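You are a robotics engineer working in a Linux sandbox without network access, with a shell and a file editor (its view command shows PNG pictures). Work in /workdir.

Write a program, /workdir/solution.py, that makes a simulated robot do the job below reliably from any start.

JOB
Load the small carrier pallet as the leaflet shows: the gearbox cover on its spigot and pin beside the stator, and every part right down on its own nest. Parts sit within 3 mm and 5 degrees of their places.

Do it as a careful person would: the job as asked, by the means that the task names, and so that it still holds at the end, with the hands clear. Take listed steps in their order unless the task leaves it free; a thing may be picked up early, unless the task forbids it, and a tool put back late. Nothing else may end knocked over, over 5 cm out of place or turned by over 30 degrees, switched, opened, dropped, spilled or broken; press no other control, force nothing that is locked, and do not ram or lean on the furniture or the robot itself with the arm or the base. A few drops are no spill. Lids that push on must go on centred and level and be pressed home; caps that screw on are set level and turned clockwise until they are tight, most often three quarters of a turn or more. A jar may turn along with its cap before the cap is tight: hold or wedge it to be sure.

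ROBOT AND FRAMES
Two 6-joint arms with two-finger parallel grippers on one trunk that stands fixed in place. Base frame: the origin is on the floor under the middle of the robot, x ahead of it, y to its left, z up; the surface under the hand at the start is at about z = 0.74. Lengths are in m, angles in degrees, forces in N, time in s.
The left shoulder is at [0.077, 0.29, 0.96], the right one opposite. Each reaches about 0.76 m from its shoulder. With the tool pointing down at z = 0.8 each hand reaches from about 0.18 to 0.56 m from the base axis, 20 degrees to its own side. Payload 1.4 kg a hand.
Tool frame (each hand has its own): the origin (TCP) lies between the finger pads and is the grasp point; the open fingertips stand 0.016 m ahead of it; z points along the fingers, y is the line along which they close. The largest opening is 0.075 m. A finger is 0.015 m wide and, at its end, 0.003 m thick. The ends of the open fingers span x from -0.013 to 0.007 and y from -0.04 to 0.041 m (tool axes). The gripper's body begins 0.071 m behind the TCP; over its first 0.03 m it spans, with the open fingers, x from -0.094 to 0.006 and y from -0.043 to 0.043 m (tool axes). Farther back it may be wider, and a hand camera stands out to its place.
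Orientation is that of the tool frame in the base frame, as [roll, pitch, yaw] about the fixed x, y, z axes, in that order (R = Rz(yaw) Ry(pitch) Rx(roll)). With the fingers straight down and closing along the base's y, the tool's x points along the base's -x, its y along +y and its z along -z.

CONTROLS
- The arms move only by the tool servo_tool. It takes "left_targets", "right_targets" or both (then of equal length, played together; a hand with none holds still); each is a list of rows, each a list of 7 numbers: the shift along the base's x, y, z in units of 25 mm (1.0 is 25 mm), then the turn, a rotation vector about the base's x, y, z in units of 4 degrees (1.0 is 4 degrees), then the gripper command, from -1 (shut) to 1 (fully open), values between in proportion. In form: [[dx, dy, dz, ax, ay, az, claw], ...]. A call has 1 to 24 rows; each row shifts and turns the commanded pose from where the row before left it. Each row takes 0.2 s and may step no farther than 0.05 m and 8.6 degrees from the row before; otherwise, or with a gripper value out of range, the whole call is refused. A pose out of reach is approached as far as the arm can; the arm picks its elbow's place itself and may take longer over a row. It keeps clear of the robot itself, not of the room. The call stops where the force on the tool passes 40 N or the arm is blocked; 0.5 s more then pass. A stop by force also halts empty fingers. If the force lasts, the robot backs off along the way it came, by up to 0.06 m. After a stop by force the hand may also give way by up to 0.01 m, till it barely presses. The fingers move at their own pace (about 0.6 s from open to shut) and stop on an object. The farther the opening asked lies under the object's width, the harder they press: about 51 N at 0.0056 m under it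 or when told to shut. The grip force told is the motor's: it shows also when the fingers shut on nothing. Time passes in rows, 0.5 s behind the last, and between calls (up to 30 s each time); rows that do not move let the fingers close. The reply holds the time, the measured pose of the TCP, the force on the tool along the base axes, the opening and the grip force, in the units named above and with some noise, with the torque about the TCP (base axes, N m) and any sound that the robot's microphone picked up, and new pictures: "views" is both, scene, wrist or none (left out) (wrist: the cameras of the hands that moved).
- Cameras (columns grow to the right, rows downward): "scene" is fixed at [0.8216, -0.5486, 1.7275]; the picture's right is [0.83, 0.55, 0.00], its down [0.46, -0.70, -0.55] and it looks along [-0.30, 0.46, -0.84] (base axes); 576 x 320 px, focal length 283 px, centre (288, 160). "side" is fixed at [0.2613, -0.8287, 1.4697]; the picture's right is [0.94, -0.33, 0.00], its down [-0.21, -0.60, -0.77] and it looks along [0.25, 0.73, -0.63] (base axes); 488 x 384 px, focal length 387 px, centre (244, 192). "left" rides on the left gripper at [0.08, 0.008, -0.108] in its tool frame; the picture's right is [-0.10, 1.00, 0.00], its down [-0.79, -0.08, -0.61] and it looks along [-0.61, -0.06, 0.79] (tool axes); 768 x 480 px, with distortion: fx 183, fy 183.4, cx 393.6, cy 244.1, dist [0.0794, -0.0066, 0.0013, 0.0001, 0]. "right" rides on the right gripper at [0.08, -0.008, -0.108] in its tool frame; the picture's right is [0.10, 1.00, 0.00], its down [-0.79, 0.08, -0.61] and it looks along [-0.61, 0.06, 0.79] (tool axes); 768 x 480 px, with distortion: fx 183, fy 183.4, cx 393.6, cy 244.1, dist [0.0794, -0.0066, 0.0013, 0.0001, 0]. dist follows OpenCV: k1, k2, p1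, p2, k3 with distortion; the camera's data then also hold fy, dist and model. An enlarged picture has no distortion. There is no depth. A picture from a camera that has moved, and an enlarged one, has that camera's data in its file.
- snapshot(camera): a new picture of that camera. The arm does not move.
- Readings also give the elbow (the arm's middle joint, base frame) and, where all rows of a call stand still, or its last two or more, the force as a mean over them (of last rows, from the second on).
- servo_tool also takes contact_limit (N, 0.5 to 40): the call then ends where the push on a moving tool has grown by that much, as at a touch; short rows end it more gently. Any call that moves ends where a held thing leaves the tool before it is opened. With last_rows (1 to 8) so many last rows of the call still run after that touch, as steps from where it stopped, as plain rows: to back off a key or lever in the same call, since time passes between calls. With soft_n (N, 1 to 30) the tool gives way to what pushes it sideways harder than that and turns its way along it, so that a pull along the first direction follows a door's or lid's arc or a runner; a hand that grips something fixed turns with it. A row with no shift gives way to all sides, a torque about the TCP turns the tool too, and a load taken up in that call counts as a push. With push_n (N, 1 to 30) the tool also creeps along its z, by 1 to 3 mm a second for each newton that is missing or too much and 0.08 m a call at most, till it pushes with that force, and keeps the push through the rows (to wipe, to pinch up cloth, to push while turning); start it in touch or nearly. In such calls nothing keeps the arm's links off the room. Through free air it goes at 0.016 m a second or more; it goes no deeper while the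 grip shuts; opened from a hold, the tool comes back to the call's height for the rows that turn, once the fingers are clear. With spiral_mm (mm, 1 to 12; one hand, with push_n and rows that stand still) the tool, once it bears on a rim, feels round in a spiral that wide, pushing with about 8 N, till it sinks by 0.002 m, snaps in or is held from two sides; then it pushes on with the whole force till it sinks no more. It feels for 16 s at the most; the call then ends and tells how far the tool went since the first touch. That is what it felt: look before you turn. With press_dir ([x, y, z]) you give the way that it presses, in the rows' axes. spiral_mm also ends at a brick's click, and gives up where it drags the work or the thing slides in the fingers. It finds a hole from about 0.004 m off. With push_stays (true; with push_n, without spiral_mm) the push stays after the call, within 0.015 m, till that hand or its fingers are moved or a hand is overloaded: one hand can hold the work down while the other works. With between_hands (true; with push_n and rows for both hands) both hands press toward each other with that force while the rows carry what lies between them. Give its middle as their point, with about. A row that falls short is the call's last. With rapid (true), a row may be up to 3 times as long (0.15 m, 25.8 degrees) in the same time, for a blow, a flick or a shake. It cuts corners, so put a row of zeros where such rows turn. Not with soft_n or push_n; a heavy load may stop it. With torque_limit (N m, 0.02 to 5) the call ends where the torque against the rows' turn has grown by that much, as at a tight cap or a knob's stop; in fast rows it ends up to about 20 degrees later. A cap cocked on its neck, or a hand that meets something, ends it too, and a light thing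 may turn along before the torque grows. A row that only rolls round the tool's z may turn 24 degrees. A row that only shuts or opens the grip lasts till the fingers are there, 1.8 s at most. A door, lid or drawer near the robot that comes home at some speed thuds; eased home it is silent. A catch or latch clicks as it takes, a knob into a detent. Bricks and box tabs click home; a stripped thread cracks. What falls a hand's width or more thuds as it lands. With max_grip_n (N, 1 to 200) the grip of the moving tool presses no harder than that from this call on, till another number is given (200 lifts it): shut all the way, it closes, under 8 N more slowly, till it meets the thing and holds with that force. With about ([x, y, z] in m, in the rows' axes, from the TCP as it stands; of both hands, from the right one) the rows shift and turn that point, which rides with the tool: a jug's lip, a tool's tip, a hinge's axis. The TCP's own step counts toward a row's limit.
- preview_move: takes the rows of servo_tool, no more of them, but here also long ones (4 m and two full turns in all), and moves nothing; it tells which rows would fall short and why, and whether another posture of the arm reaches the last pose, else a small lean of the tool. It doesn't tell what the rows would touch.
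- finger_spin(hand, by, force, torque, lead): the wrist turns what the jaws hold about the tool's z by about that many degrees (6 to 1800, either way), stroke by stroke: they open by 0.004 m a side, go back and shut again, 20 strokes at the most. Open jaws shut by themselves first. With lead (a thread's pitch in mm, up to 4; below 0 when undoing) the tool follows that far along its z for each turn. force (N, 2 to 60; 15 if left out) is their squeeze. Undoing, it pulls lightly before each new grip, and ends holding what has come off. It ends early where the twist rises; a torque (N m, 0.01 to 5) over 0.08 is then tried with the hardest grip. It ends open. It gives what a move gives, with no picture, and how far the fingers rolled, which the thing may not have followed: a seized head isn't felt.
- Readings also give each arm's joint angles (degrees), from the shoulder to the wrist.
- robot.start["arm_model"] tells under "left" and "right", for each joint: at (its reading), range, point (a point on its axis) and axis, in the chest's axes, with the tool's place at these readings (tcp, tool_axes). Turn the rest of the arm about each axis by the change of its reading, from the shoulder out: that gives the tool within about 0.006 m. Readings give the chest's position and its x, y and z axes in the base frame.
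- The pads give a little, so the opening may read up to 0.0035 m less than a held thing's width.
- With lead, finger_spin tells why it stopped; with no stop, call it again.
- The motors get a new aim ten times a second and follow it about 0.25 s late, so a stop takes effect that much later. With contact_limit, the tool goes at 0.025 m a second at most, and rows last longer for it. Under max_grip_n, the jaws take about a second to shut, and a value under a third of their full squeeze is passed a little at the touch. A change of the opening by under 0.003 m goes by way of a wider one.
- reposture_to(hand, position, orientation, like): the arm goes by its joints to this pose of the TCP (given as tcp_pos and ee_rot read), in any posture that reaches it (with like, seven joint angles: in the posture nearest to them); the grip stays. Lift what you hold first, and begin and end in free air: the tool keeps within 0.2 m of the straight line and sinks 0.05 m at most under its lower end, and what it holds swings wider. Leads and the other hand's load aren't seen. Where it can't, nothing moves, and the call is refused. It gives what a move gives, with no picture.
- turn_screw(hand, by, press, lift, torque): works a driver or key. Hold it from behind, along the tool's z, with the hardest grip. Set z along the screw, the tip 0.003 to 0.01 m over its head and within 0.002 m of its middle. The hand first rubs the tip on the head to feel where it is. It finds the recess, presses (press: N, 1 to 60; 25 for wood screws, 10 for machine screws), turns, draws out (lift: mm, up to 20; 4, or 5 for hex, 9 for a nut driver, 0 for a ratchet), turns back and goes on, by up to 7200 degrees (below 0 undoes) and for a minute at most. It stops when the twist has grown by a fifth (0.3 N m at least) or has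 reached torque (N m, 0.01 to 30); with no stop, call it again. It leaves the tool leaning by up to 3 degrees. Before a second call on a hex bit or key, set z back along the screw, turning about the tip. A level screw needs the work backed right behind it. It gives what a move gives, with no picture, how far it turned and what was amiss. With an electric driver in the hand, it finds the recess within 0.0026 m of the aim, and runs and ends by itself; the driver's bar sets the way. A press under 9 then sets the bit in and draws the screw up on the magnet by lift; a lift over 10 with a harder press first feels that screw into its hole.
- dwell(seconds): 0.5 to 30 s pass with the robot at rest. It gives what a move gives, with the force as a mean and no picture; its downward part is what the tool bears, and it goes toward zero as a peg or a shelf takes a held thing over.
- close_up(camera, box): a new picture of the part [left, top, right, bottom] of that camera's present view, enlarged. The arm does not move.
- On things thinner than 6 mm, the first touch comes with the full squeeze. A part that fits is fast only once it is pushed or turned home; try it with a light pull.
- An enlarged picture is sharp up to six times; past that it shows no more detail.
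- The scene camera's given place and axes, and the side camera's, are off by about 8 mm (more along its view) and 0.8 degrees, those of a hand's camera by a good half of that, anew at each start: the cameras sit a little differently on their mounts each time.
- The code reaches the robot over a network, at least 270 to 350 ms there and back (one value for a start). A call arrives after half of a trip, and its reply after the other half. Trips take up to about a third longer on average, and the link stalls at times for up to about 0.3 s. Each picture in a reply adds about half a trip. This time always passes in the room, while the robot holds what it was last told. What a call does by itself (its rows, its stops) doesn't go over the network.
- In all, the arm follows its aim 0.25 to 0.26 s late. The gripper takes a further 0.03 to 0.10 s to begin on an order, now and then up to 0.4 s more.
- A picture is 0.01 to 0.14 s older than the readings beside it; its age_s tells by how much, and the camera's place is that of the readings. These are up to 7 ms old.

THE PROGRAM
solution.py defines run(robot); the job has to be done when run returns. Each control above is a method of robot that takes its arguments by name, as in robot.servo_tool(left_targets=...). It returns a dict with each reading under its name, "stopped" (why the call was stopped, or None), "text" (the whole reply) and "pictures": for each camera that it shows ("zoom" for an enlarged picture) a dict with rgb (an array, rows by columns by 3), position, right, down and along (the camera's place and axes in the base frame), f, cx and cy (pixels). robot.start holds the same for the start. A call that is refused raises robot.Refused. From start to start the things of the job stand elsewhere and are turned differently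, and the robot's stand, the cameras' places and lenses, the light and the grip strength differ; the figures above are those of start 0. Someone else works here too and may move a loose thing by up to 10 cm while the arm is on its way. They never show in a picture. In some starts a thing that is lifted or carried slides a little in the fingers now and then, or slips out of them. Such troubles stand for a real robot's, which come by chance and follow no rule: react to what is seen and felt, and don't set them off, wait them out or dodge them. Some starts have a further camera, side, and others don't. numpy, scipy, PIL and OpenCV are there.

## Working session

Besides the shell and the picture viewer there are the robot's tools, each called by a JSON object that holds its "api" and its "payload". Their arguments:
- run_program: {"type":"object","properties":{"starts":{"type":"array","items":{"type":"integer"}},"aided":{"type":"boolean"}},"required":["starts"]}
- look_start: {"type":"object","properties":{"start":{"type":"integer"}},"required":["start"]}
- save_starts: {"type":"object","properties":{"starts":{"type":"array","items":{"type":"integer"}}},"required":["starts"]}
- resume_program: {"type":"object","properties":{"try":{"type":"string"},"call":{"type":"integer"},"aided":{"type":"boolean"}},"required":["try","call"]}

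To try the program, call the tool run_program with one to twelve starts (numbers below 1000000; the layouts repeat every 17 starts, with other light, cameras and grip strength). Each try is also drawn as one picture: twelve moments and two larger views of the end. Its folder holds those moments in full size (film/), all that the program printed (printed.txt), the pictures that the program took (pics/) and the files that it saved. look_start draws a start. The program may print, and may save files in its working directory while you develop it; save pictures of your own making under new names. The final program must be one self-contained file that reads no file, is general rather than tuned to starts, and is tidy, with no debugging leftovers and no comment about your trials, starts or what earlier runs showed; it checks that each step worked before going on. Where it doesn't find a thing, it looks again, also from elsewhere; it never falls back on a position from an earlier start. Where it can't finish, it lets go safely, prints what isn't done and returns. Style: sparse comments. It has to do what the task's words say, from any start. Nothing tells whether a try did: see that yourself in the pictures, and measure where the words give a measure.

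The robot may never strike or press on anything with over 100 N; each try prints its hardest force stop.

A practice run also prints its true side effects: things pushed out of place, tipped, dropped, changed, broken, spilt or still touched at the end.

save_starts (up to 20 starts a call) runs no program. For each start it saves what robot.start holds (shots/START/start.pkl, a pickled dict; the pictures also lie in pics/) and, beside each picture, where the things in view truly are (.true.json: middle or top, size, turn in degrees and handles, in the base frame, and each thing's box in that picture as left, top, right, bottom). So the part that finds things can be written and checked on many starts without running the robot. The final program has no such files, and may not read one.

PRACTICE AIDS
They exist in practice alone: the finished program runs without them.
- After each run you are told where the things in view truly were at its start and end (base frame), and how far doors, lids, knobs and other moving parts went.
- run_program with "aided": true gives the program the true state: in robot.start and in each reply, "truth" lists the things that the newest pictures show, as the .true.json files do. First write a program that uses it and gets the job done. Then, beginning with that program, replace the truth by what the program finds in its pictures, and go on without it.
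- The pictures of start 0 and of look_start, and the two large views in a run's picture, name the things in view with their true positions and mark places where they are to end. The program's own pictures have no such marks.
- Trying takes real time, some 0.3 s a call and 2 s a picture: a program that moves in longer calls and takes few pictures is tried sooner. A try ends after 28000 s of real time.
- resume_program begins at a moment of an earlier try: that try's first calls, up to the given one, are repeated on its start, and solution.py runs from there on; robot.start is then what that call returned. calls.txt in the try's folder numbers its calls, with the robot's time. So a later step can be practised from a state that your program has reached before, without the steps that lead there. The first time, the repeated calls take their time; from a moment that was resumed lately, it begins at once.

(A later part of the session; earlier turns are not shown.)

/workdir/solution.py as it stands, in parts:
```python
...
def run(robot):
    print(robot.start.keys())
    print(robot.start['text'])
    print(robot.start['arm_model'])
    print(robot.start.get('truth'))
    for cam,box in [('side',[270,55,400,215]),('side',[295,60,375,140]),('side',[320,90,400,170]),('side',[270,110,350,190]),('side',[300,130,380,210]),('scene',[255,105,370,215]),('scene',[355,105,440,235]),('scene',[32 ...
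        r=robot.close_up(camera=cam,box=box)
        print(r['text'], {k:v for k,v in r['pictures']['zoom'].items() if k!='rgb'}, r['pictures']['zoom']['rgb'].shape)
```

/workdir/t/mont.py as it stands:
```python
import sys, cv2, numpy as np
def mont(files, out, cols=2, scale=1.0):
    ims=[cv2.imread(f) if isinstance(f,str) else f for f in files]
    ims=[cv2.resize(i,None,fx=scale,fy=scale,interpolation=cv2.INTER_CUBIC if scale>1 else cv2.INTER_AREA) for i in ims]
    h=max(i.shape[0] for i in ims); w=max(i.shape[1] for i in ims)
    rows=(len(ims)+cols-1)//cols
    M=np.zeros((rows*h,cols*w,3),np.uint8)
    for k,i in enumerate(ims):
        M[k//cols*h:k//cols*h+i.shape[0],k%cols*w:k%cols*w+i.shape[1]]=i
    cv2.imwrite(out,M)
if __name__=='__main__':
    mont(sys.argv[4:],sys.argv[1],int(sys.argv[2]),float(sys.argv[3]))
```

View /workdir/t/a.png

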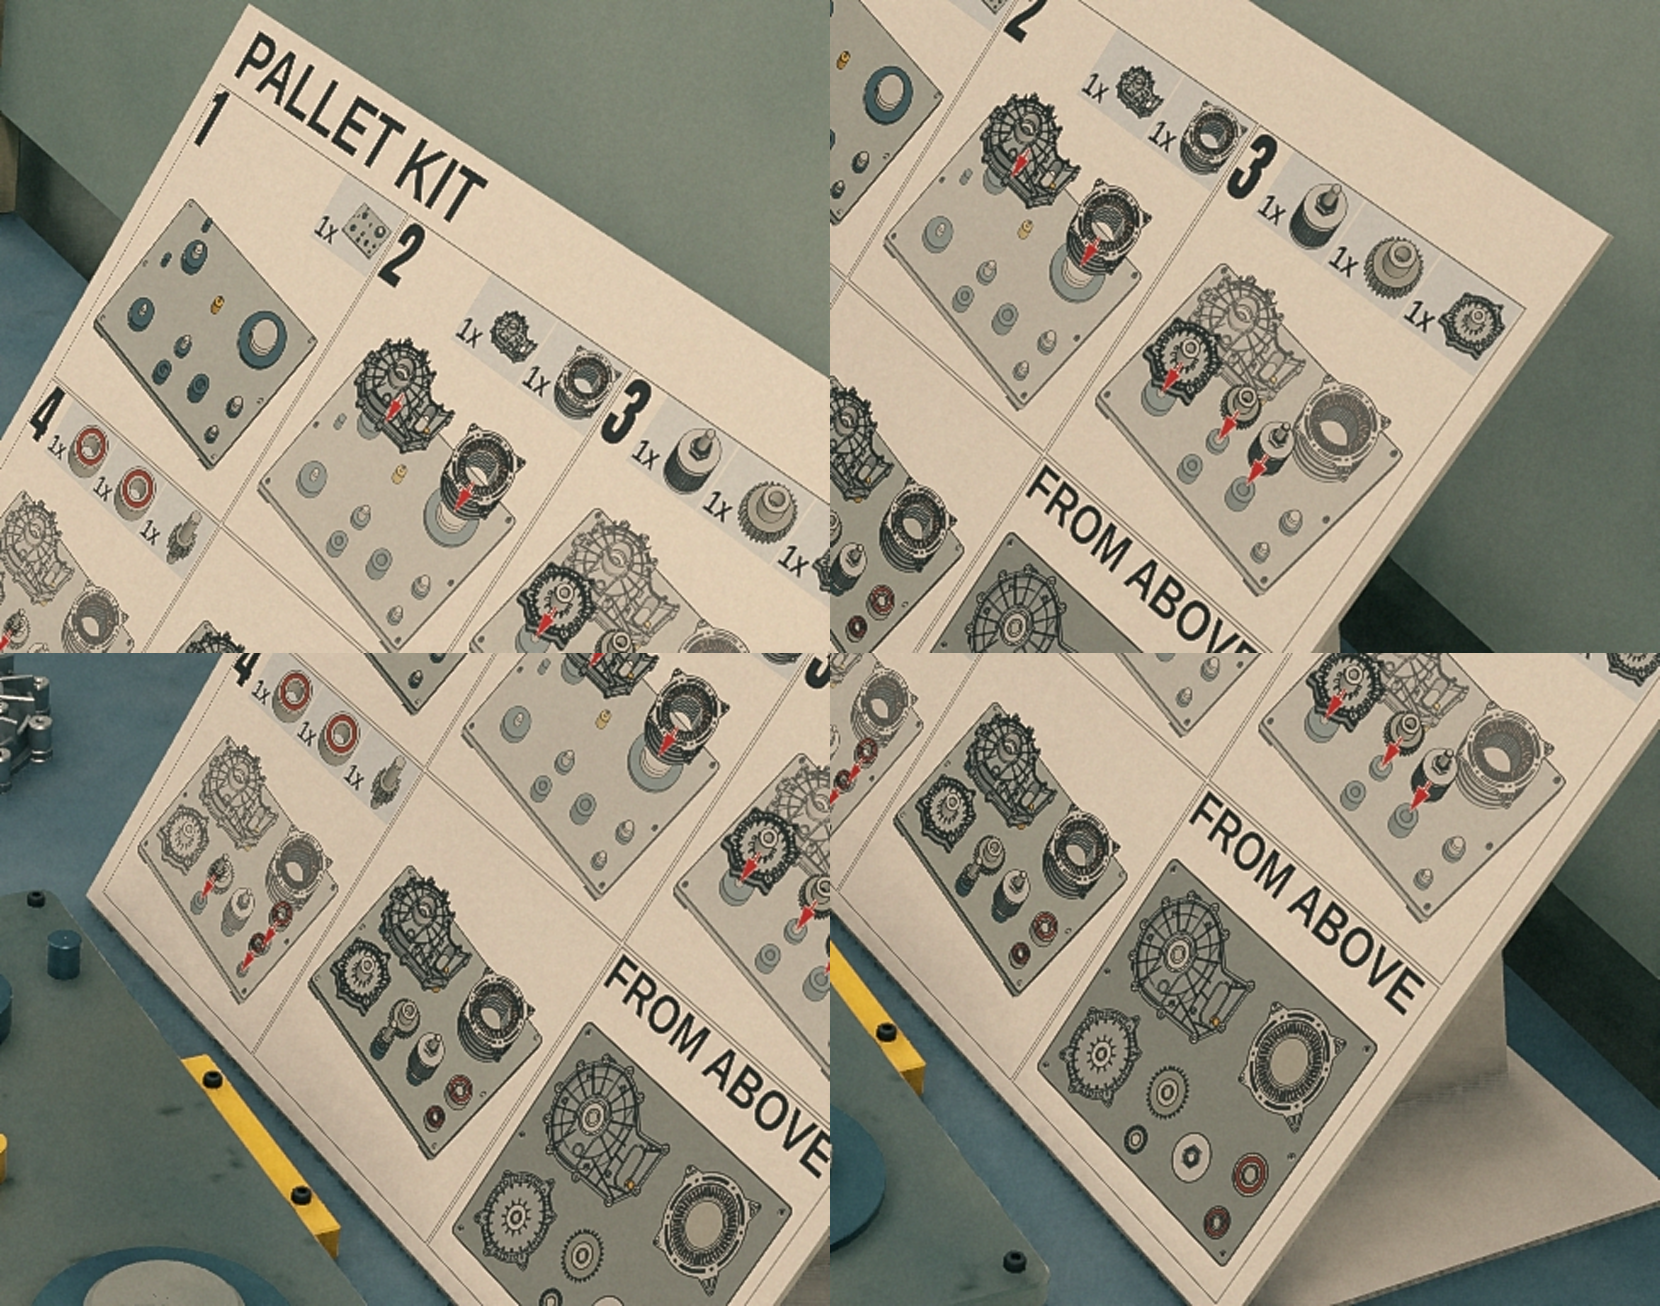

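View /workdir/t/b.png

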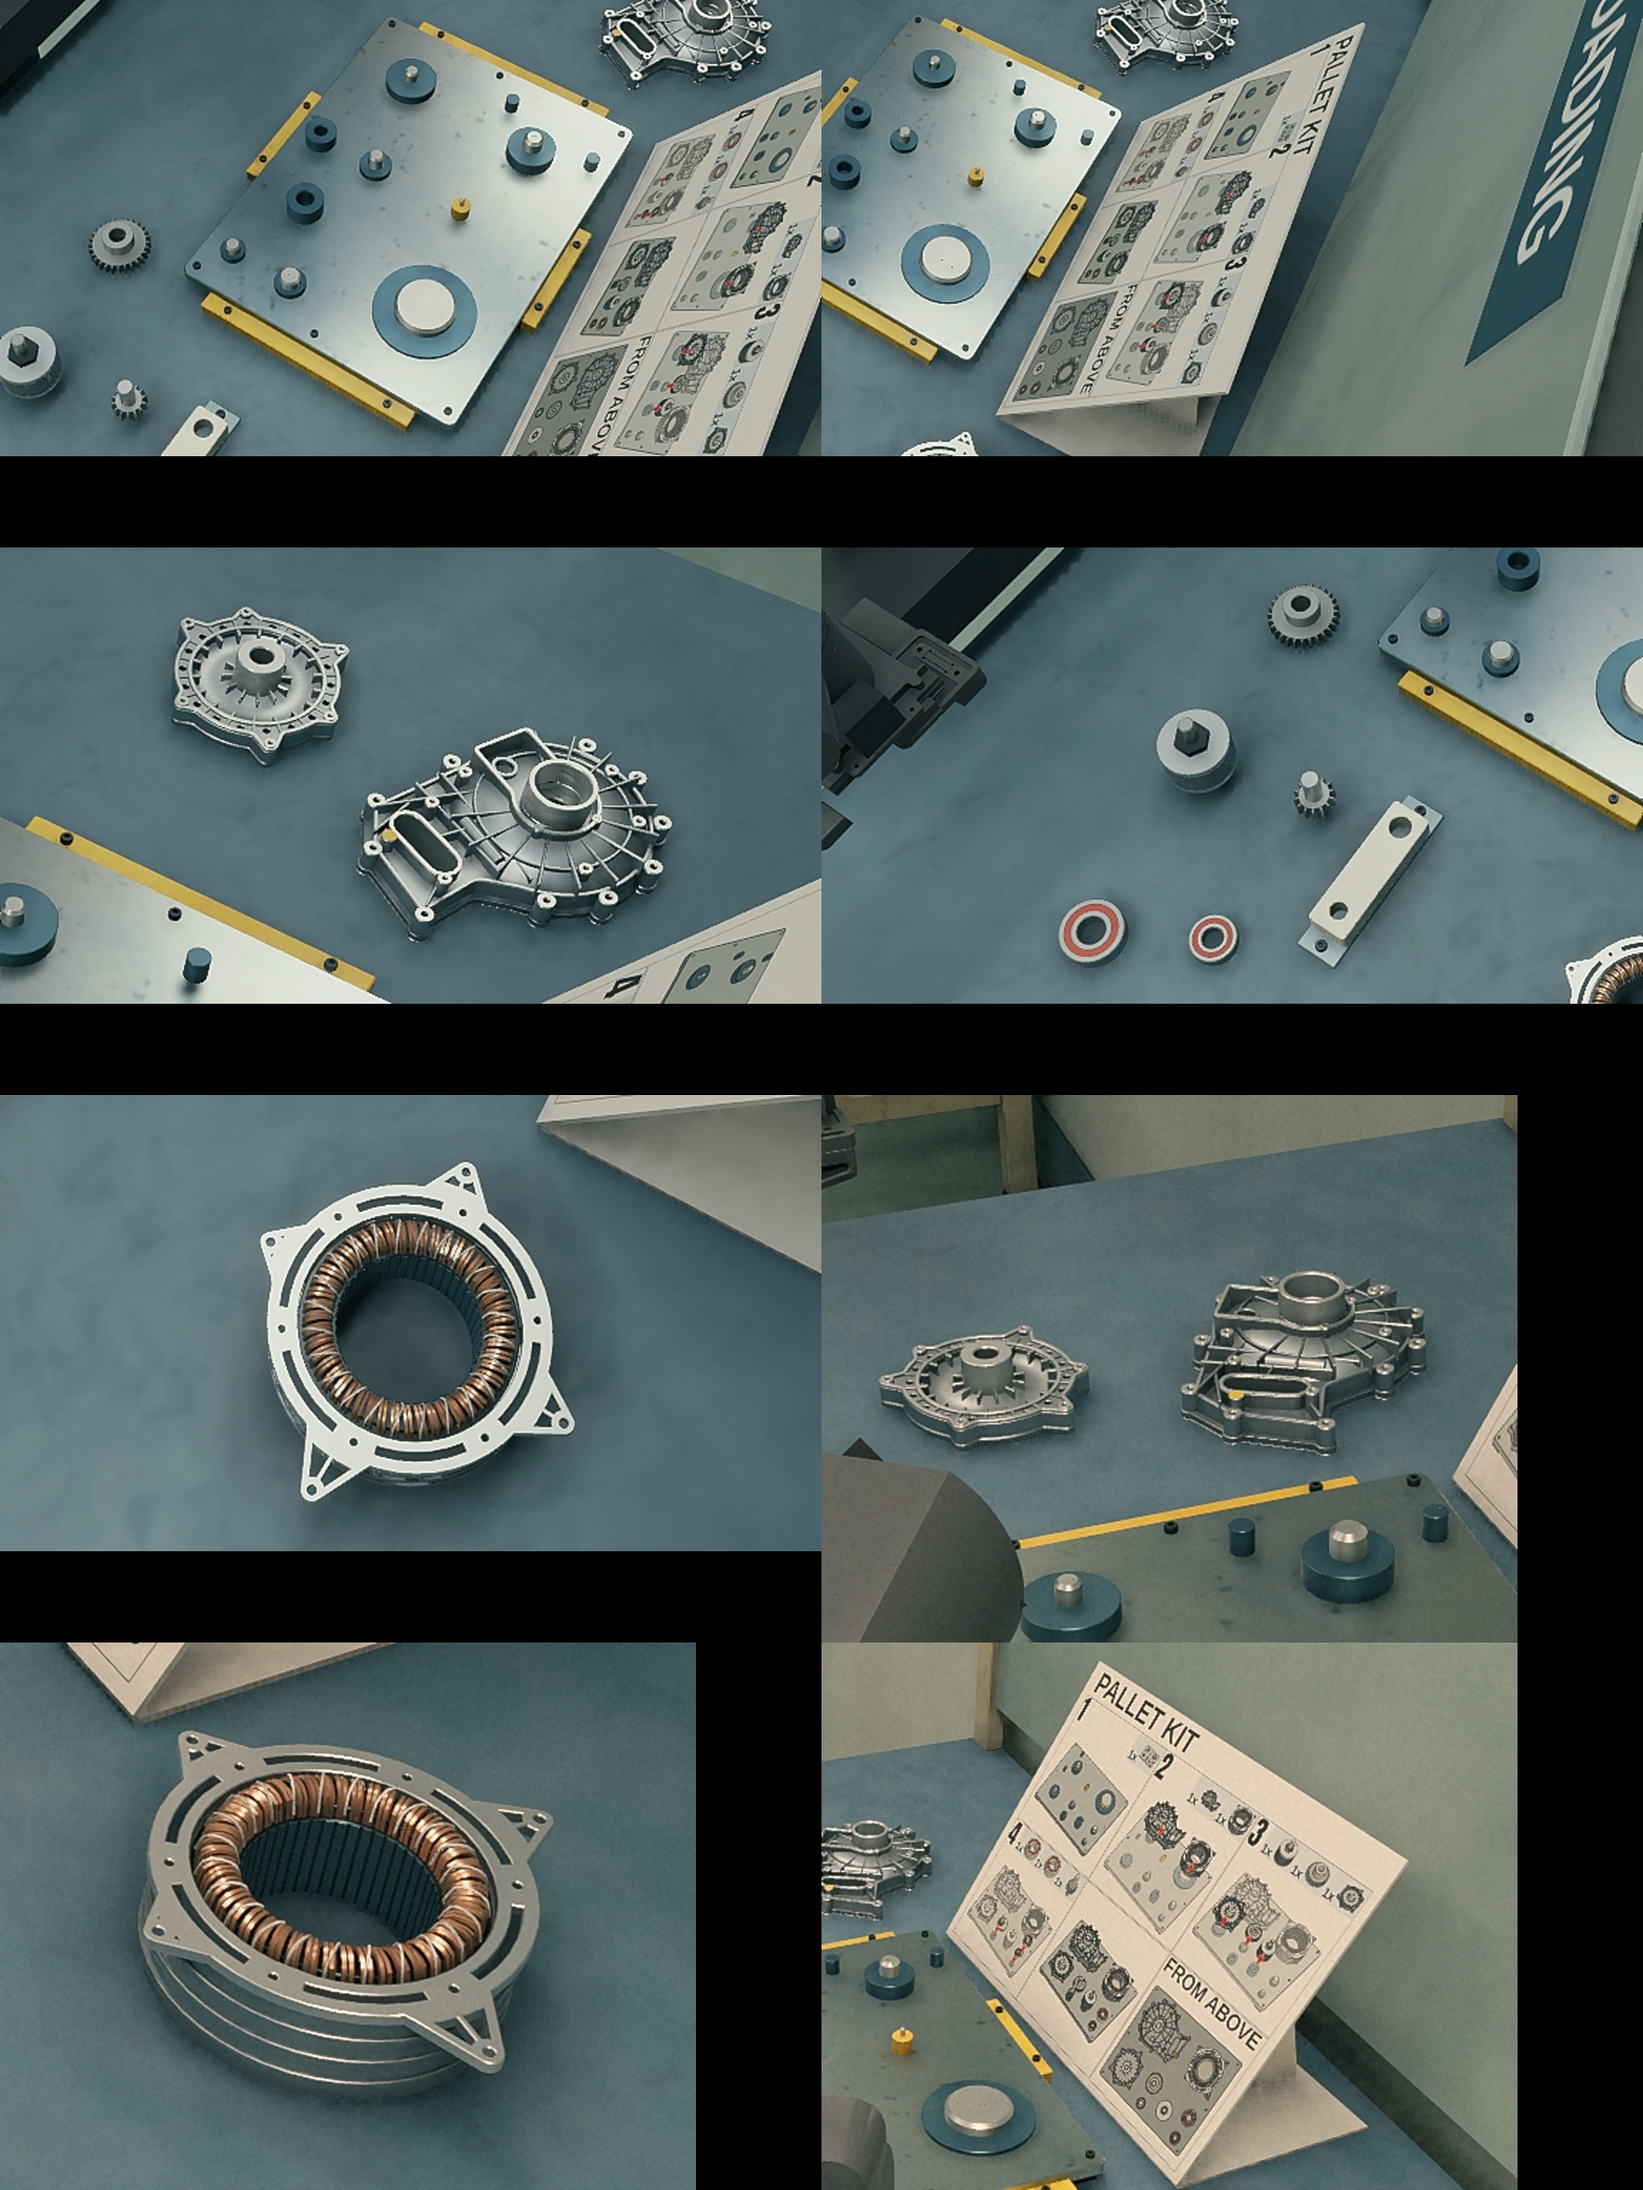

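View /workdir/runs/002_start0/film.png

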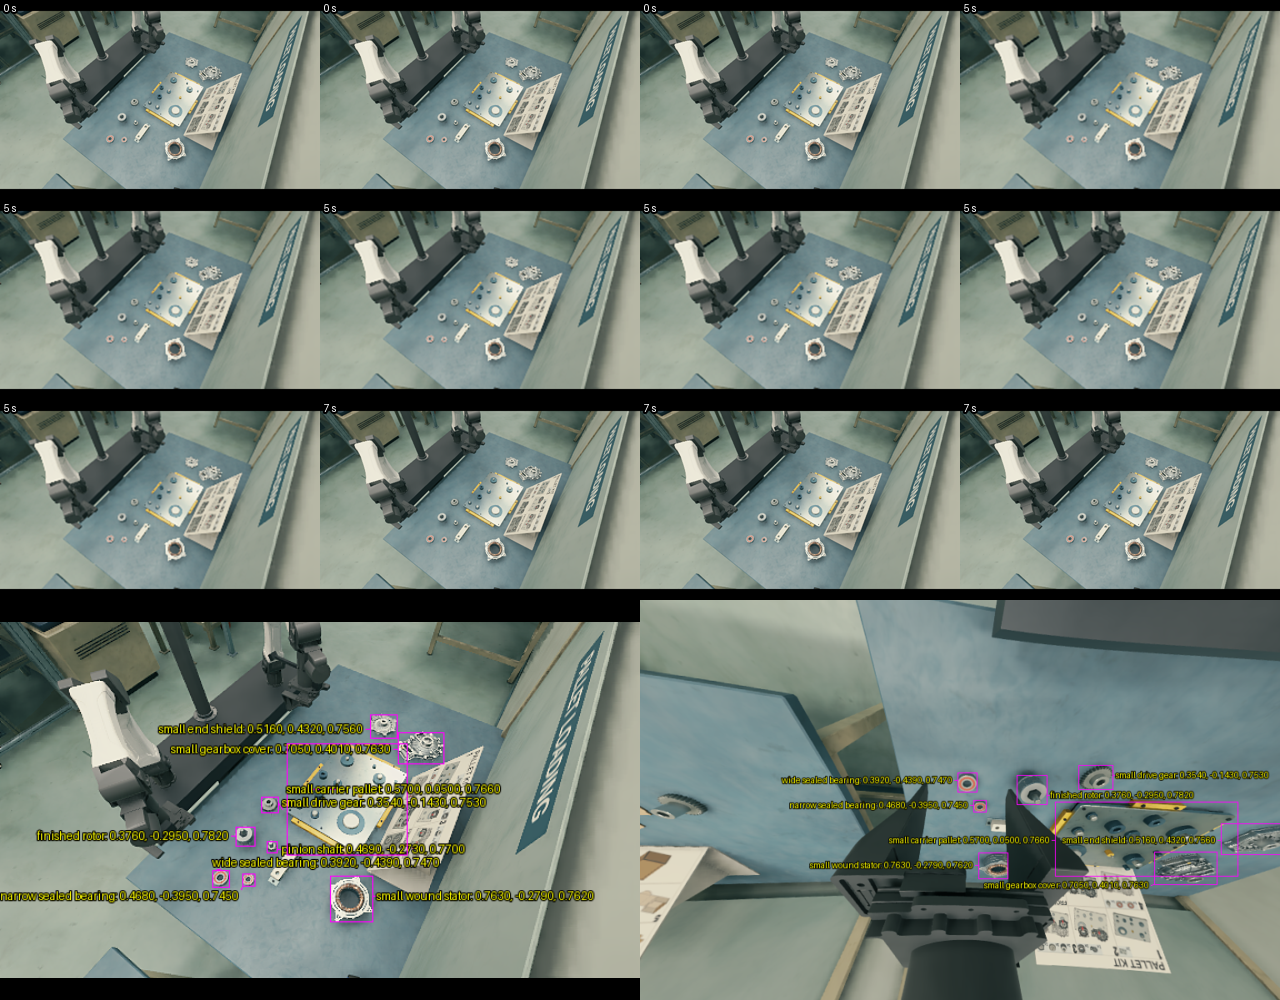

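```bash
cd /workdir; cat > t/lay.py <<'E'
import json,pickle,glob,numpy as np
for s in range(17):
    st=pickle.load(open(f'shots/{s}/start.pkl','rb'))
    th={}
    for f in glob.glob(f'shots/{s}/pics/*.true.json'):
        for t in json.load(open(f))['things']: th[t['name']]=t
    print(s, list(st['pictures']), 'scene',st['pictures']['scene']['position'],st['pictures']['scene']['f'],st['pictures']['scene']['rgb'].shape[:2], 'L',st['left_tcp_pos'],'R',st['right_tcp_pos'])
    print('   ','; '.join('%s %.3f %.3f %.3f y%d%s'%(k.replace('small ','').replace('sealed ','')[:9],*t['centre'],t['yaw'],' tilt%d'%t['tilt'] if t['tilt'] else '') for k,t in sorted(th.items())))
E
python3 t/lay.py; python3 t/mont.py t/a.png 3 1 $(for i in 1 2 3 4 5 6 7 8 9 10 11 12; do echo shots/$i/pics/000_scene.png; done)
```

```text
0 ['scene', 'right', 'left', 'side'] scene [ 0.8216 -0.5486  1.7275] 283.1 (320, 576) L [0.3093, 0.12, 1.0051] R [0.2715, -0.4461, 0.961]
    finished  0.376 -0.295 0.782 y0; narrow be 0.468 -0.395 0.745 y-79; pinion sh 0.469 -0.273 0.770 y-132; carrier p 0.570 0.050 0.766 y-90; drive gea 0.354 -0.143 0.753 y139; end shiel 0.516 0.432 0.756 y89; gearbox c 0.705 0.401 0.763 y-121; wound sta 0.763 -0.279 0.762 y-50; wide bear 0.392 -0.439 0.747 y-6
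1 ['scene', 'right', 'left', 'side'] scene [-0.0759 -1.0785  1.7586] 439.6 (320, 576) L [0.3172, 0.0919, 0.9649] R [0.2938, -0.1568, 0.9912]
    finished  0.299 -0.386 0.782 y121; narrow be 0.458 -0.424 0.745 y-124; pinion sh 0.451 -0.306 0.770 y-169; carrier p 0.570 -0.050 0.766 y-90; drive gea 0.302 -0.239 0.753 y-60; end shiel 0.322 0.156 0.756 y155; gearbox c 0.618 0.379 0.763 y104; wound sta 0.743 -0.457 0.762 y-121; wide bear 0.384 -0.419 0.747 y50
2 ['scene', 'right', 'left', 'side'] scene [0.3392 0.7887 1.5668] 346.5 (320, 576) L [0.2593, 0.0867, 1.0002] R [0.2628, -0.466, 0.9605]
    finished  0.408 -0.055 0.782 y164; narrow be 0.516 -0.376 0.745 y120; pinion sh 0.454 -0.443 0.770 y-102; carrier p 0.620 0.000 0.766 y-90; drive gea 0.349 -0.206 0.753 y139; end shiel 0.468 0.305 0.756 y155; gearbox c 0.752 0.369 0.763 y27; wound sta 0.794 -0.380 0.762 y-121; wide bear 0.496 -0.266 0.747 y-143
3 ['scene', 'right', 'left', 'side'] scene [-0.4041  0.8239  2.2936] 439.6 (320, 576) L [0.3398, 0.1999, 0.9652] R [0.2791, -0.4342, 0.9604]
    finished  0.561 -0.176 0.768 y-4 tilt85; narrow be 0.330 -0.398 0.745 y51; pinion sh 0.340 -0.387 0.781 y93; carrier p 0.570 0.050 0.766 y-90; drive gea 0.451 -0.288 0.753 y-41; end shiel 0.484 0.449 0.756 y78; gearbox c 0.691 0.372 0.763 y-20; wound sta 0.746 -0.344 0.762 y-17; wide bear 0.332 -0.175 0.747 y102
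4 ['scene', 'right', 'left', 'side'] scene [ 0.6699 -0.8131  1.7616] 439.6 (320, 576) L [0.2639, 0.4015, 0.9645] R [0.3137, -0.3487, 0.9596]
    finished  0.521 0.244 0.782 y130; narrow be 0.409 0.087 0.745 y115; pallet le 0.565 0.631 0.873 y-42; pinion sh 0.709 0.138 0.770 y57; carrier p 0.368 0.438 0.766 y-45; drive gea 0.296 0.135 0.753 y68; end shiel 0.079 0.647 0.756 y-131; gearbox c 0.258 0.832 0.763 y-178; wound sta 0.643 0.279 0.762 y-50; wide bear 0.450 -0.009 0.747 y-37
5 ['scene', 'right', 'left', 'side'] scene [ 0.1563 -0.8338  1.4968] 313.3 (320, 576) L [0.3133, 0.1134, 0.9648] R [0.34, -0.1999, 0.9644]
    finished  0.334 -0.064 0.782 y-144; narrow be 0.438 -0.246 0.745 y101; pinion sh 0.296 -0.368 0.770 y-163; carrier p 0.570 0.000 0.766 y-90; drive gea 0.300 -0.200 0.753 y152; end shiel 0.494 0.352 0.756 y36; gearbox c 0.771 0.369 0.763 y20; wound sta 0.708 -0.357 0.762 y38; wide bear 0.403 -0.518 0.747 y-77
6 ['scene', 'right', 'left', 'side'] scene [ 0.8231 -0.7656  2.0111] 397.0 (320, 576) L [0.2702, 0.0578, 1.0048] R [0.3229, -0.2316, 0.9931]
    finished  0.453 -0.366 0.766 y91 tilt90; narrow be 0.413 -0.285 0.745 y-148; pinion sh 0.281 -0.371 0.770 y-24; carrier p 0.570 -0.050 0.766 y-90; drive gea 0.313 -0.269 0.753 y67; end shiel 0.426 0.239 0.756 y62; gearbox c 0.680 0.312 0.763 y9; wound sta 0.723 -0.399 0.762 y-82; wide bear 0.521 -0.532 0.747 y-68
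7 ['scene', 'right', 'left', 'side'] scene [ 0.0186 -0.7884  2.0224] 430.5 (320, 576) L [0.2969, 0.1535, 1.004] R [0.3129, -0.1123, 0.9658]
    finished  0.411 -0.515 0.782 y125; narrow be 0.377 -0.360 0.745 y-45; pinion sh 0.426 -0.273 0.770 y-85; carrier p 0.570 -0.050 0.766 y-90; drive gea 0.458 -0.358 0.753 y77; end shiel 0.398 0.247 0.756 y145; gearbox c 0.617 0.323 0.763 y-84; wound sta 0.634 -0.513 0.762 y13; wide bear 0.373 -0.186 0.747 y-178
8 ['scene', 'right', 'left', 'side'] scene [0.5949 0.7206 1.659 ] 254.6 (320, 576) L [0.3165, 0.1024, 0.9656] R [0.2629, -0.4607, 1.0026]
    finished  0.526 -0.212 0.782 y3; narrow be 0.387 -0.326 0.745 y29; pinion sh 0.366 -0.398 0.770 y-121; carrier p 0.570 0.050 0.766 y-90; drive gea 0.407 -0.230 0.753 y-6; end shiel 0.288 0.389 0.756 y84; gearbox c 0.727 0.443 0.763 y-72; wound sta 0.712 -0.332 0.762 y-63; wide bear 0.455 -0.494 0.747 y2
9 ['scene', 'right', 'left', 'side'] scene [0.043  0.8322 1.5392] 392.7 (320, 576) L [0.321, 0.2283, 1.0288] R [0.2905, -0.4101, 0.9611]
    finished  0.574 -0.370 0.782 y-95; narrow be 0.444 -0.272 0.745 y-89; pinion sh 0.501 -0.325 0.770 y54; carrier p 0.570 0.150 0.766 y-90; drive gea 0.333 0.002 0.753 y-44; end shiel 0.380 0.478 0.756 y-170; gearbox c 0.625 0.557 0.763 y81; wound sta 0.776 -0.168 0.762 y-171; wide bear 0.310 -0.305 0.747 y119
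10 ['scene', 'right', 'left', 'side'] scene [-0.083   0.5497  1.7299] 435.8 (320, 576) L [0.3221, 0.2349, 0.9636] R [0.2862, -0.4233, 0.9615]
    finished  0.611 -0.157 0.782 y13; narrow be 0.390 -0.335 0.745 y33; pinion sh 0.246 -0.186 0.770 y132; carrier p 0.570 0.100 0.766 y-90; drive gea 0.527 -0.141 0.753 y166; end shiel 0.413 0.392 0.756 y118; gearbox c 0.764 0.447 0.763 y-27; wound sta 0.747 -0.336 0.762 y-35; wide bear 0.464 -0.295 0.747 y-98
11 ['scene', 'right', 'left', 'side'] scene [ 0.3854 -0.8315  1.4371] 297.5 (320, 576) L [0.3041, 0.1447, 1.016] R [0.2625, -0.4588, 1.0045]
    finished  0.366 -0.162 0.782 y-56; narrow be 0.435 -0.482 0.745 y128; pinion sh 0.389 -0.409 0.770 y176; carrier p 0.570 0.000 0.766 y-90; drive gea 0.323 -0.286 0.753 y-86; end shiel 0.348 0.305 0.756 y-140; gearbox c 0.623 0.415 0.763 y-105; wound sta 0.662 -0.330 0.762 y-93; wide bear 0.417 -0.285 0.747 y-39
12 ['scene', 'right', 'left', 'side'] scene [ 0.2243 -0.9221  1.8366] 385.5 (320, 576) L [0.3106, 0.1315, 0.9641] R [0.2975, -0.1499, 0.9637]
    finished  0.548 -0.180 0.782 y-91; narrow be 0.388 -0.457 0.745 y-121; pinion sh 0.443 -0.344 0.770 y83; carrier p 0.570 0.050 0.766 y-90; drive gea 0.317 -0.120 0.753 y159; end shiel 0.501 0.391 0.756 y59; gearbox c 0.766 0.403 0.763 y-13; wound sta 0.647 -0.331 0.762 y-16; wide bear 0.469 -0.420 0.747 y-128
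13 ['scene', 'right', 'left', 'side'] scene [0.0644 1.0612 1.6638] 439.6 (320, 576) L [0.3707, 0.2371, 0.965] R [0.279, -0.4381, 0.9891]
    finished  0.402 -0.360 0.782 y-21; narrow be 0.374 -0.266 0.745 y-46; pinion sh 0.390 -0.056 0.770 y153; carrier p 0.620 0.050 0.766 y-90; drive gea 0.500 -0.262 0.753 y154; end shiel 0.499 0.376 0.756 y-52; gearbox c 0.774 0.434 0.763 y35; wound sta 0.787 -0.330 0.762 y-144; wide bear 0.540 -0.488 0.747 y148
14 ['scene', 'right', 'left', 'side'] scene [0.8573 0.6094 1.6655] 313.3 (320, 576) L [0.3258, 0.2258, 0.9867] R [0.2984, -0.3973, 0.9971]
    finished  0.587 -0.186 0.782 y-171; narrow be 0.377 -0.292 0.745 y-2; pinion sh 0.292 -0.324 0.770 y-59; carrier p 0.570 0.100 0.766 y-90; drive gea 0.354 -0.192 0.753 y16; end shiel 0.322 0.384 0.756 y82; gearbox c 0.617 0.448 0.763 y-93; wound sta 0.726 -0.250 0.762 y116; wide bear 0.297 0.015 0.747 y-100
15 ['scene', 'right', 'left', 'side'] scene [ 0.3553 -0.8154  1.5268] 299.4 (320, 576) L [0.3222, 0.0843, 0.9667] R [0.2486, -0.4733, 0.962]
    finished  0.539 -0.287 0.782 y-154; narrow be 0.563 -0.521 0.745 y-39; pinion sh 0.375 -0.372 0.770 y9; carrier p 0.620 0.000 0.766 y-90; drive gea 0.406 -0.188 0.753 y-176; end shiel 0.383 0.281 0.756 y-30; gearbox c 0.791 0.352 0.763 y-7; wound sta 0.750 -0.361 0.762 y-133; wide bear 0.522 -0.408 0.747 y-67
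16 ['scene', 'right', 'left', 'side'] scene [ 0.6211 -0.6433  1.6224] 290.5 (320, 576) L [0.3215, 0.2299, 0.9942] R [0.2957, -0.4052, 0.9628]
    finished  0.374 -0.422 0.782 y140; narrow be 0.460 -0.428 0.745 y-78; pinion sh 0.447 -0.345 0.770 y-66; carrier p 0.570 0.100 0.766 y-90; drive gea 0.354 -0.118 0.753 y84; end shiel 0.384 0.410 0.756 y-32; gearbox c 0.735 0.467 0.763 y128; wound sta 0.710 -0.239 0.762 y-32; wide bear 0.319 0.022 0.747 y84
```

View /workdir/t/a.png

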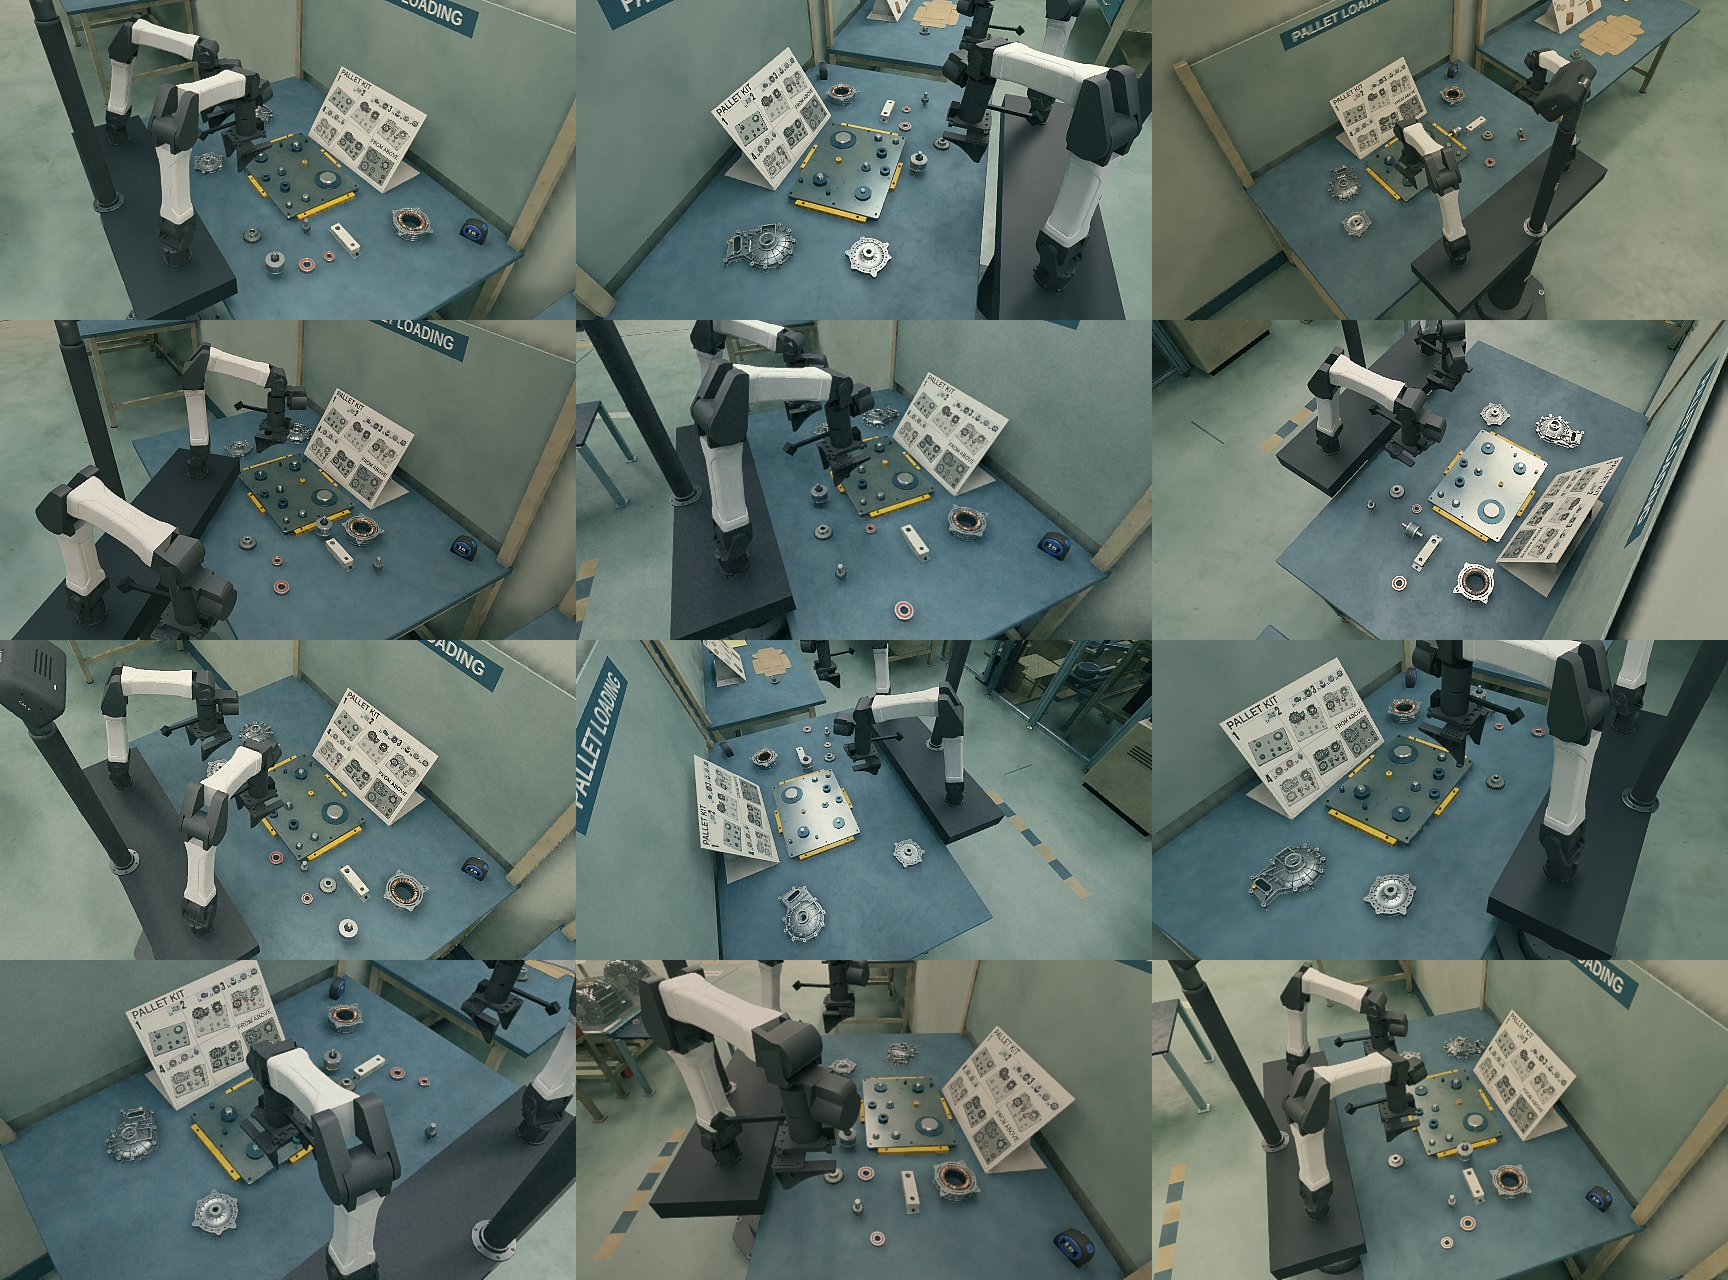

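{"api": "save_starts", "payload": {"starts": [17,20,21,23,37,38,40,1003,1004,1006,1007,1009,500001,500002,999999]}}

```text
shots/17: start.pkl, pics/000_scene.true.json, pics/000_right.true.json, pics/000_left.true.json, pics/000_side.true.json
shots/20: start.pkl, pics/000_scene.true.json, pics/000_right.true.json, pics/000_left.true.json, pics/000_side.true.json
shots/21: start.pkl, pics/000_scene.true.json, pics/000_right.true.json, pics/000_left.true.json, pics/000_side.true.json
shots/23: start.pkl, pics/000_scene.true.json, pics/000_right.true.json, pics/000_left.true.json, pics/000_side.true.json
shots/37: start.pkl, pics/000_scene.true.json, pics/000_right.true.json, pics/000_left.true.json, pics/000_side.true.json
shots/38: start.pkl, pics/000_scene.true.json, pics/000_right.true.json, pics/000_left.true.json, pics/000_side.true.json
shots/40: start.pkl, pics/000_scene.true.json, pics/000_right.true.json, pics/000_left.true.json, pics/000_side.true.json
shots/1003: start.pkl, pics/000_scene.true.json, pics/000_right.true.json, pics/000_left.true.json, pics/000_side.true.json
shots/1004: start.pkl, pics/000_scene.true.json, pics/000_right.true.json, pics/000_left.true.json, pics/000_side.true.json
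shots/1006: start.pkl, pics/000_scene.true.json, pics/000_right.true.json, pics/000_left.true.json, pics/000_side.true.json
shots/1007: start.pkl, pics/000_scene.true.json, pics/000_right.true.json, pics/000_left.true.json, pics/000_side.true.json
shots/1009: start.pkl, pics/000_scene.true.json, pics/000_right.true.json, pics/000_left.true.json, pics/000_side.true.json
shots/500001: start.pkl, pics/000_scene.true.json, pics/000_right.true.json, pics/000_left.true.json, pics/000_side.true.json
shots/500002: start.pkl, pics/000_scene.true.json, pics/000_right.true.json, pics/000_left.true.json, pics/000_side.true.json
shots/999999: start.pkl, pics/000_scene.true.json, pics/000_right.true.json, pics/000_left.true.json, pics/000_side.true.json
```

```bash
cd /workdir; sed -i 's/for s in range(17):/import sys\nfor s in map(int,sys.argv[1:]):/' t/lay.py; python3 t/lay.py 17 20 21 23 37 38 40 1006 500001 999999 | cut -c1-330; python3 -V; pip list 2>/dev/null | head -40; which gcc g++ cc; python3 - <<'E'
import pickle,glob
for s in [0,1,2,3,17,20,1003,1004,500001,500002]:
    st=pickle.load(open(f'/workdir/shots/{s}/start.pkl','rb'))
    print(s,[(c,p['rgb'].shape[:2],p['f'],p['cx'],p['cy'],p.get('dist')) for c,p in st['pictures'].items() if c!='scene'])
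E
```

```text
17 ['scene', 'right', 'left', 'side'] scene [-0.0184  0.6789  2.04  ] 439.6 (320, 576) L [0.2939, 0.155, 1.0243] R [0.2696, -0.4497, 0.9627]
    finished  0.376 -0.295 0.782 y0; narrow be 0.468 -0.395 0.745 y-79; pinion sh 0.469 -0.273 0.770 y-132; carrier p 0.570 0.050 0.766 y-90; drive gea 0.354 -0.143 0.753 y139; end shiel 0.516 0.432 0.756 y89; gearbox c 0.705 0.401 0.763 y-121; wound sta 0.763 -0.279 0.762 y-50; wide bear 0.392 -0.439 0.747 y-6
20 ['scene', 'right', 'left', 'side'] scene [-0.4401 -1.5495  2.3166] 439.6 (320, 576) L [0.3399, 0.2024, 0.9639] R [0.2782, -0.4366, 0.9605]
    finished  0.562 -0.176 0.768 y-4 tilt85; narrow be 0.330 -0.398 0.745 y51; pinion sh 0.340 -0.387 0.781 y93; carrier p 0.570 0.050 0.766 y-90; drive gea 0.451 -0.288 0.753 y-41; end shiel 0.484 0.450 0.756 y78; gearbox c 0.691 0.373 0.763 y-20; wound sta 0.746 -0.343 0.762 y-17; wide bear 0.332 -0.175 0.747 y102
21 ['scene', 'right', 'left', 'side'] scene [1.0921 0.0284 1.4531] 338.3 (320, 576) L [0.2931, 0.3175, 0.9641] R [0.2719, 0.0104, 0.9656]
    finished  0.521 0.244 0.782 y130; narrow be 0.409 0.087 0.745 y115; pallet le 0.565 0.631 0.873 y-42; pinion sh 0.709 0.138 0.770 y57; carrier p 0.368 0.438 0.766 y-45; drive gea 0.296 0.135 0.753 y68; end shiel 0.079 0.647 0.756 y-131; gearbox c 0.258 0.832 0.763 y-178; wound sta 0.643 0.279 0.762 y-50; wide bear 0.450 -0.0
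23 ['scene', 'right', 'left', 'side'] scene [0.6243 0.6759 1.5338] 297.1 (320, 576) L [0.2581, 0.0854, 1.0217] R [0.324, -0.229, 0.9646]
    finished  0.453 -0.366 0.766 y91 tilt90; narrow be 0.413 -0.285 0.745 y-148; pinion sh 0.281 -0.371 0.770 y-24; carrier p 0.570 -0.050 0.766 y-90; drive gea 0.313 -0.269 0.753 y67; end shiel 0.426 0.239 0.756 y62; gearbox c 0.680 0.312 0.763 y9; wound sta 0.723 -0.399 0.762 y-82; wide bear 0.521 -0.532 0.747 y-68
37 ['scene', 'right', 'left', 'side'] scene [-0.3484 -1.062   2.0918] 439.6 (320, 576) L [0.3455, 0.1898, 0.9652] R [0.2794, -0.4348, 0.9604]
    finished  0.561 -0.176 0.768 y-4 tilt85; narrow be 0.330 -0.398 0.745 y51; pinion sh 0.340 -0.387 0.781 y93; carrier p 0.570 0.050 0.766 y-90; drive gea 0.451 -0.288 0.753 y-41; end shiel 0.484 0.449 0.756 y78; gearbox c 0.691 0.372 0.763 y-20; wound sta 0.746 -0.344 0.762 y-17; wide bear 0.332 -0.175 0.747 y102
38 ['scene', 'right', 'left', 'side'] scene [ 0.7012 -0.6619  1.7166] 439.6 (320, 576) L [0.2908, 0.3883, 0.9642] R [0.2713, 0.0008, 0.9659]
    finished  0.521 0.244 0.782 y130; narrow be 0.409 0.087 0.745 y115; pallet le 0.565 0.631 0.873 y-42; pinion sh 0.709 0.138 0.770 y57; carrier p 0.368 0.438 0.766 y-45; drive gea 0.296 0.135 0.753 y68; end shiel 0.079 0.647 0.756 y-131; gearbox c 0.258 0.832 0.763 y-178; wound sta 0.643 0.279 0.762 y-50; wide bear 0.450 -0.0
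40 ['scene', 'right', 'left', 'side'] scene [ 0.1958 -0.7802  1.6025] 326.8 (320, 576) L [0.2636, 0.0636, 0.9988] R [0.3159, -0.2405, 0.9647]
    finished  0.453 -0.366 0.766 y91 tilt90; narrow be 0.413 -0.285 0.745 y-148; pinion sh 0.281 -0.371 0.770 y-24; carrier p 0.570 -0.050 0.766 y-90; drive gea 0.313 -0.269 0.753 y67; end shiel 0.426 0.239 0.756 y62; gearbox c 0.680 0.312 0.763 y9; wound sta 0.723 -0.399 0.762 y-82; wide bear 0.521 -0.532 0.747 y-68
1006 ['scene', 'right', 'left', 'side'] scene [ 0.6358 -0.6355  1.6983] 255.5 (320, 576) L [0.3021, 0.1404, 0.962] R [0.2772, -0.4357, 0.9607]
    finished  0.562 -0.176 0.768 y-4 tilt85; narrow be 0.330 -0.398 0.745 y51; pinion sh 0.340 -0.387 0.781 y93; carrier p 0.570 0.050 0.766 y-90; drive gea 0.451 -0.288 0.753 y-41; end shiel 0.484 0.450 0.756 y78; gearbox c 0.691 0.373 0.763 y-20; wound sta 0.746 -0.343 0.762 y-17; wide bear 0.332 -0.175 0.747 y102
500001 ['scene', 'right', 'left', 'side'] scene [-0.0824  1.0106  2.33  ] 439.6 (320, 576) L [0.3027, 0.2595, 0.964] R [0.2973, -0.3965, 0.9609]
    finished  0.587 -0.186 0.782 y-171; narrow be 0.377 -0.292 0.745 y-2; pinion sh 0.292 -0.324 0.770 y-59; carrier p 0.570 0.100 0.766 y-90; drive gea 0.354 -0.192 0.753 y16; end shiel 0.322 0.384 0.756 y82; gearbox c 0.617 0.448 0.763 y-93; wound sta 0.726 -0.250 0.762 y116; wide bear 0.297 0.015 0.747 y-100
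999999 ['scene', 'right', 'left', 'side'] scene [-0.3005  0.9309  2.266 ] 439.6 (320, 576) L [0.303, 0.1492, 0.9654] R [0.2655, -0.4619, 0.9607]
    finished  0.526 -0.212 0.782 y3; narrow be 0.388 -0.326 0.745 y29; pinion sh 0.366 -0.397 0.770 y-121; carrier p 0.570 0.050 0.766 y-90; drive gea 0.407 -0.230 0.753 y-6; end shiel 0.288 0.389 0.756 y84; gearbox c 0.727 0.443 0.763 y-72; wound sta 0.712 -0.332 0.762 y-63; wide bear 0.456 -0.493 0.747 y2
Python 3.13.15
0 [('right', (480, 768), 183.0, 393.6, 244.1, array([ 0.0794, -0.0066,  0.0013,  0.0001,  0.    ])), ('left', (480, 768), 183.0, 393.6, 244.1, array([ 0.0794, -0.0066,  0.0013,  0.0001,  0.    ])), ('side', (384, 488), 387.4, 244.0, 192.0, None)]
1 [('right', (480, 768), 183.0, 393.6, 244.1, array([ 0.0794, -0.0066,  0.0013,  0.0001,  0.    ])), ('left', (480, 768), 183.0, 393.6, 244.1, array([ 0.0794, -0.0066,  0.0013,  0.0001,  0.    ])), ('side', (384, 488), 527.5, 244.0, 192.0, None)]
2 [('right', (480, 768), 183.0, 393.6, 244.1, array([ 0.0794, -0.0066,  0.0013,  0.0001,  0.    ])), ('left', (480, 768), 183.0, 393.6, 244.1, array([ 0.0794, -0.0066,  0.0013,  0.0001,  0.    ])), ('side', (384, 488), 497.7, 244.0, 192.0, None)]
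3 [('right', (480, 768), 183.0, 393.6, 244.1, array([ 0.0794, -0.0066,  0.0013,  0.0001,  0.    ])), ('left', (480, 768), 183.0, 393.6, 244.1, array([ 0.0794, -0.0066,  0.0013,  0.0001,  0.    ])), ('side', (384, 488), 446.9, 244.0, 192.0, None)]
17 [('right', (480, 768), 183.0, 393.6, 244.1, array([ 0.0794, -0.0066,  0.0013,  0.0001,  0.    ])), ('left', (480, 768), 183.0, 393.6, 244.1, array([ 0.0794, -0.0066,  0.0013,  0.0001,  0.    ])), ('side', (384, 488), 337.4, 244.0, 192.0, None)]
20 [('right', (480, 768), 183.0, 393.6, 244.1, array([ 0.0794, -0.0066,  0.0013,  0.0001,  0.    ])), ('left', (480, 768), 183.0, 393.6, 244.1, array([ 0.0794, -0.0066,  0.0013,  0.0001,  0.    ])), ('side', (384, 488), 329.3, 244.0, 192.0, None)]
1003 [('right', (480, 768), 183.0, 393.6, 244.1, array([ 0.0794, -0.0066,  0.0013,  0.0001,  0.    ])), ('left', (480, 768), 183.0, 393.6, 244.1, array([ 0.0794, -0.0066,  0.0013,  0.0001,  0.    ])), ('side', (384, 488), 389.9, 244.0, 192.0, None)]
1004 [('right', (480, 768), 183.0, 393.6, 244.1, array([ 0.0794, -0.0066,  0.0013,  0.0001,  0.    ])), ('left', (480, 768), 183.0, 393.6, 244.1, array([ 0.0794, -0.0066,  0.0013,  0.0001,  0.    ])), ('side', (384, 488), 527.5, 244.0, 192.0, None)]
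500001 [('right', (480, 768), 183.0, 393.6, 244.1, array([ 0.0794, -0.0066,  0.0013,  0.0001,  0.    ])), ('left', (480, 768), 183.0, 393.6, 244.1, array([ 0.0794, -0.0066,  0.0013,  0.0001,  0.    ])), ('side', (384, 488), 367.7, 244.0, 192.0, None)]
500002 [('right', (480, 768), 183.0, 393.6, 244.1, array([ 0.0794, -0.0066,  0.0013,  0.0001,  0.    ])), ('left', (480, 768), 183.0, 393.6, 244.1, array([ 0.0794, -0.0066,  0.0013,  0.0001,  0.    ])), ('side', (384, 488), 318.9, 244.0, 192.0, None)]which: no gcc in (/usr/local/sbin:/usr/local/bin:/usr/sbin:/usr/bin:/sbin:/bin)
which: no g++ in (/usr/local/sbin:/usr/local/bin:/usr/sbin:/usr/bin:/sbin:/bin)
which: no cc in (/usr/local/sbin:/usr/local/bin:/usr/sbin:/usr/bin:/sbin:/bin)
```

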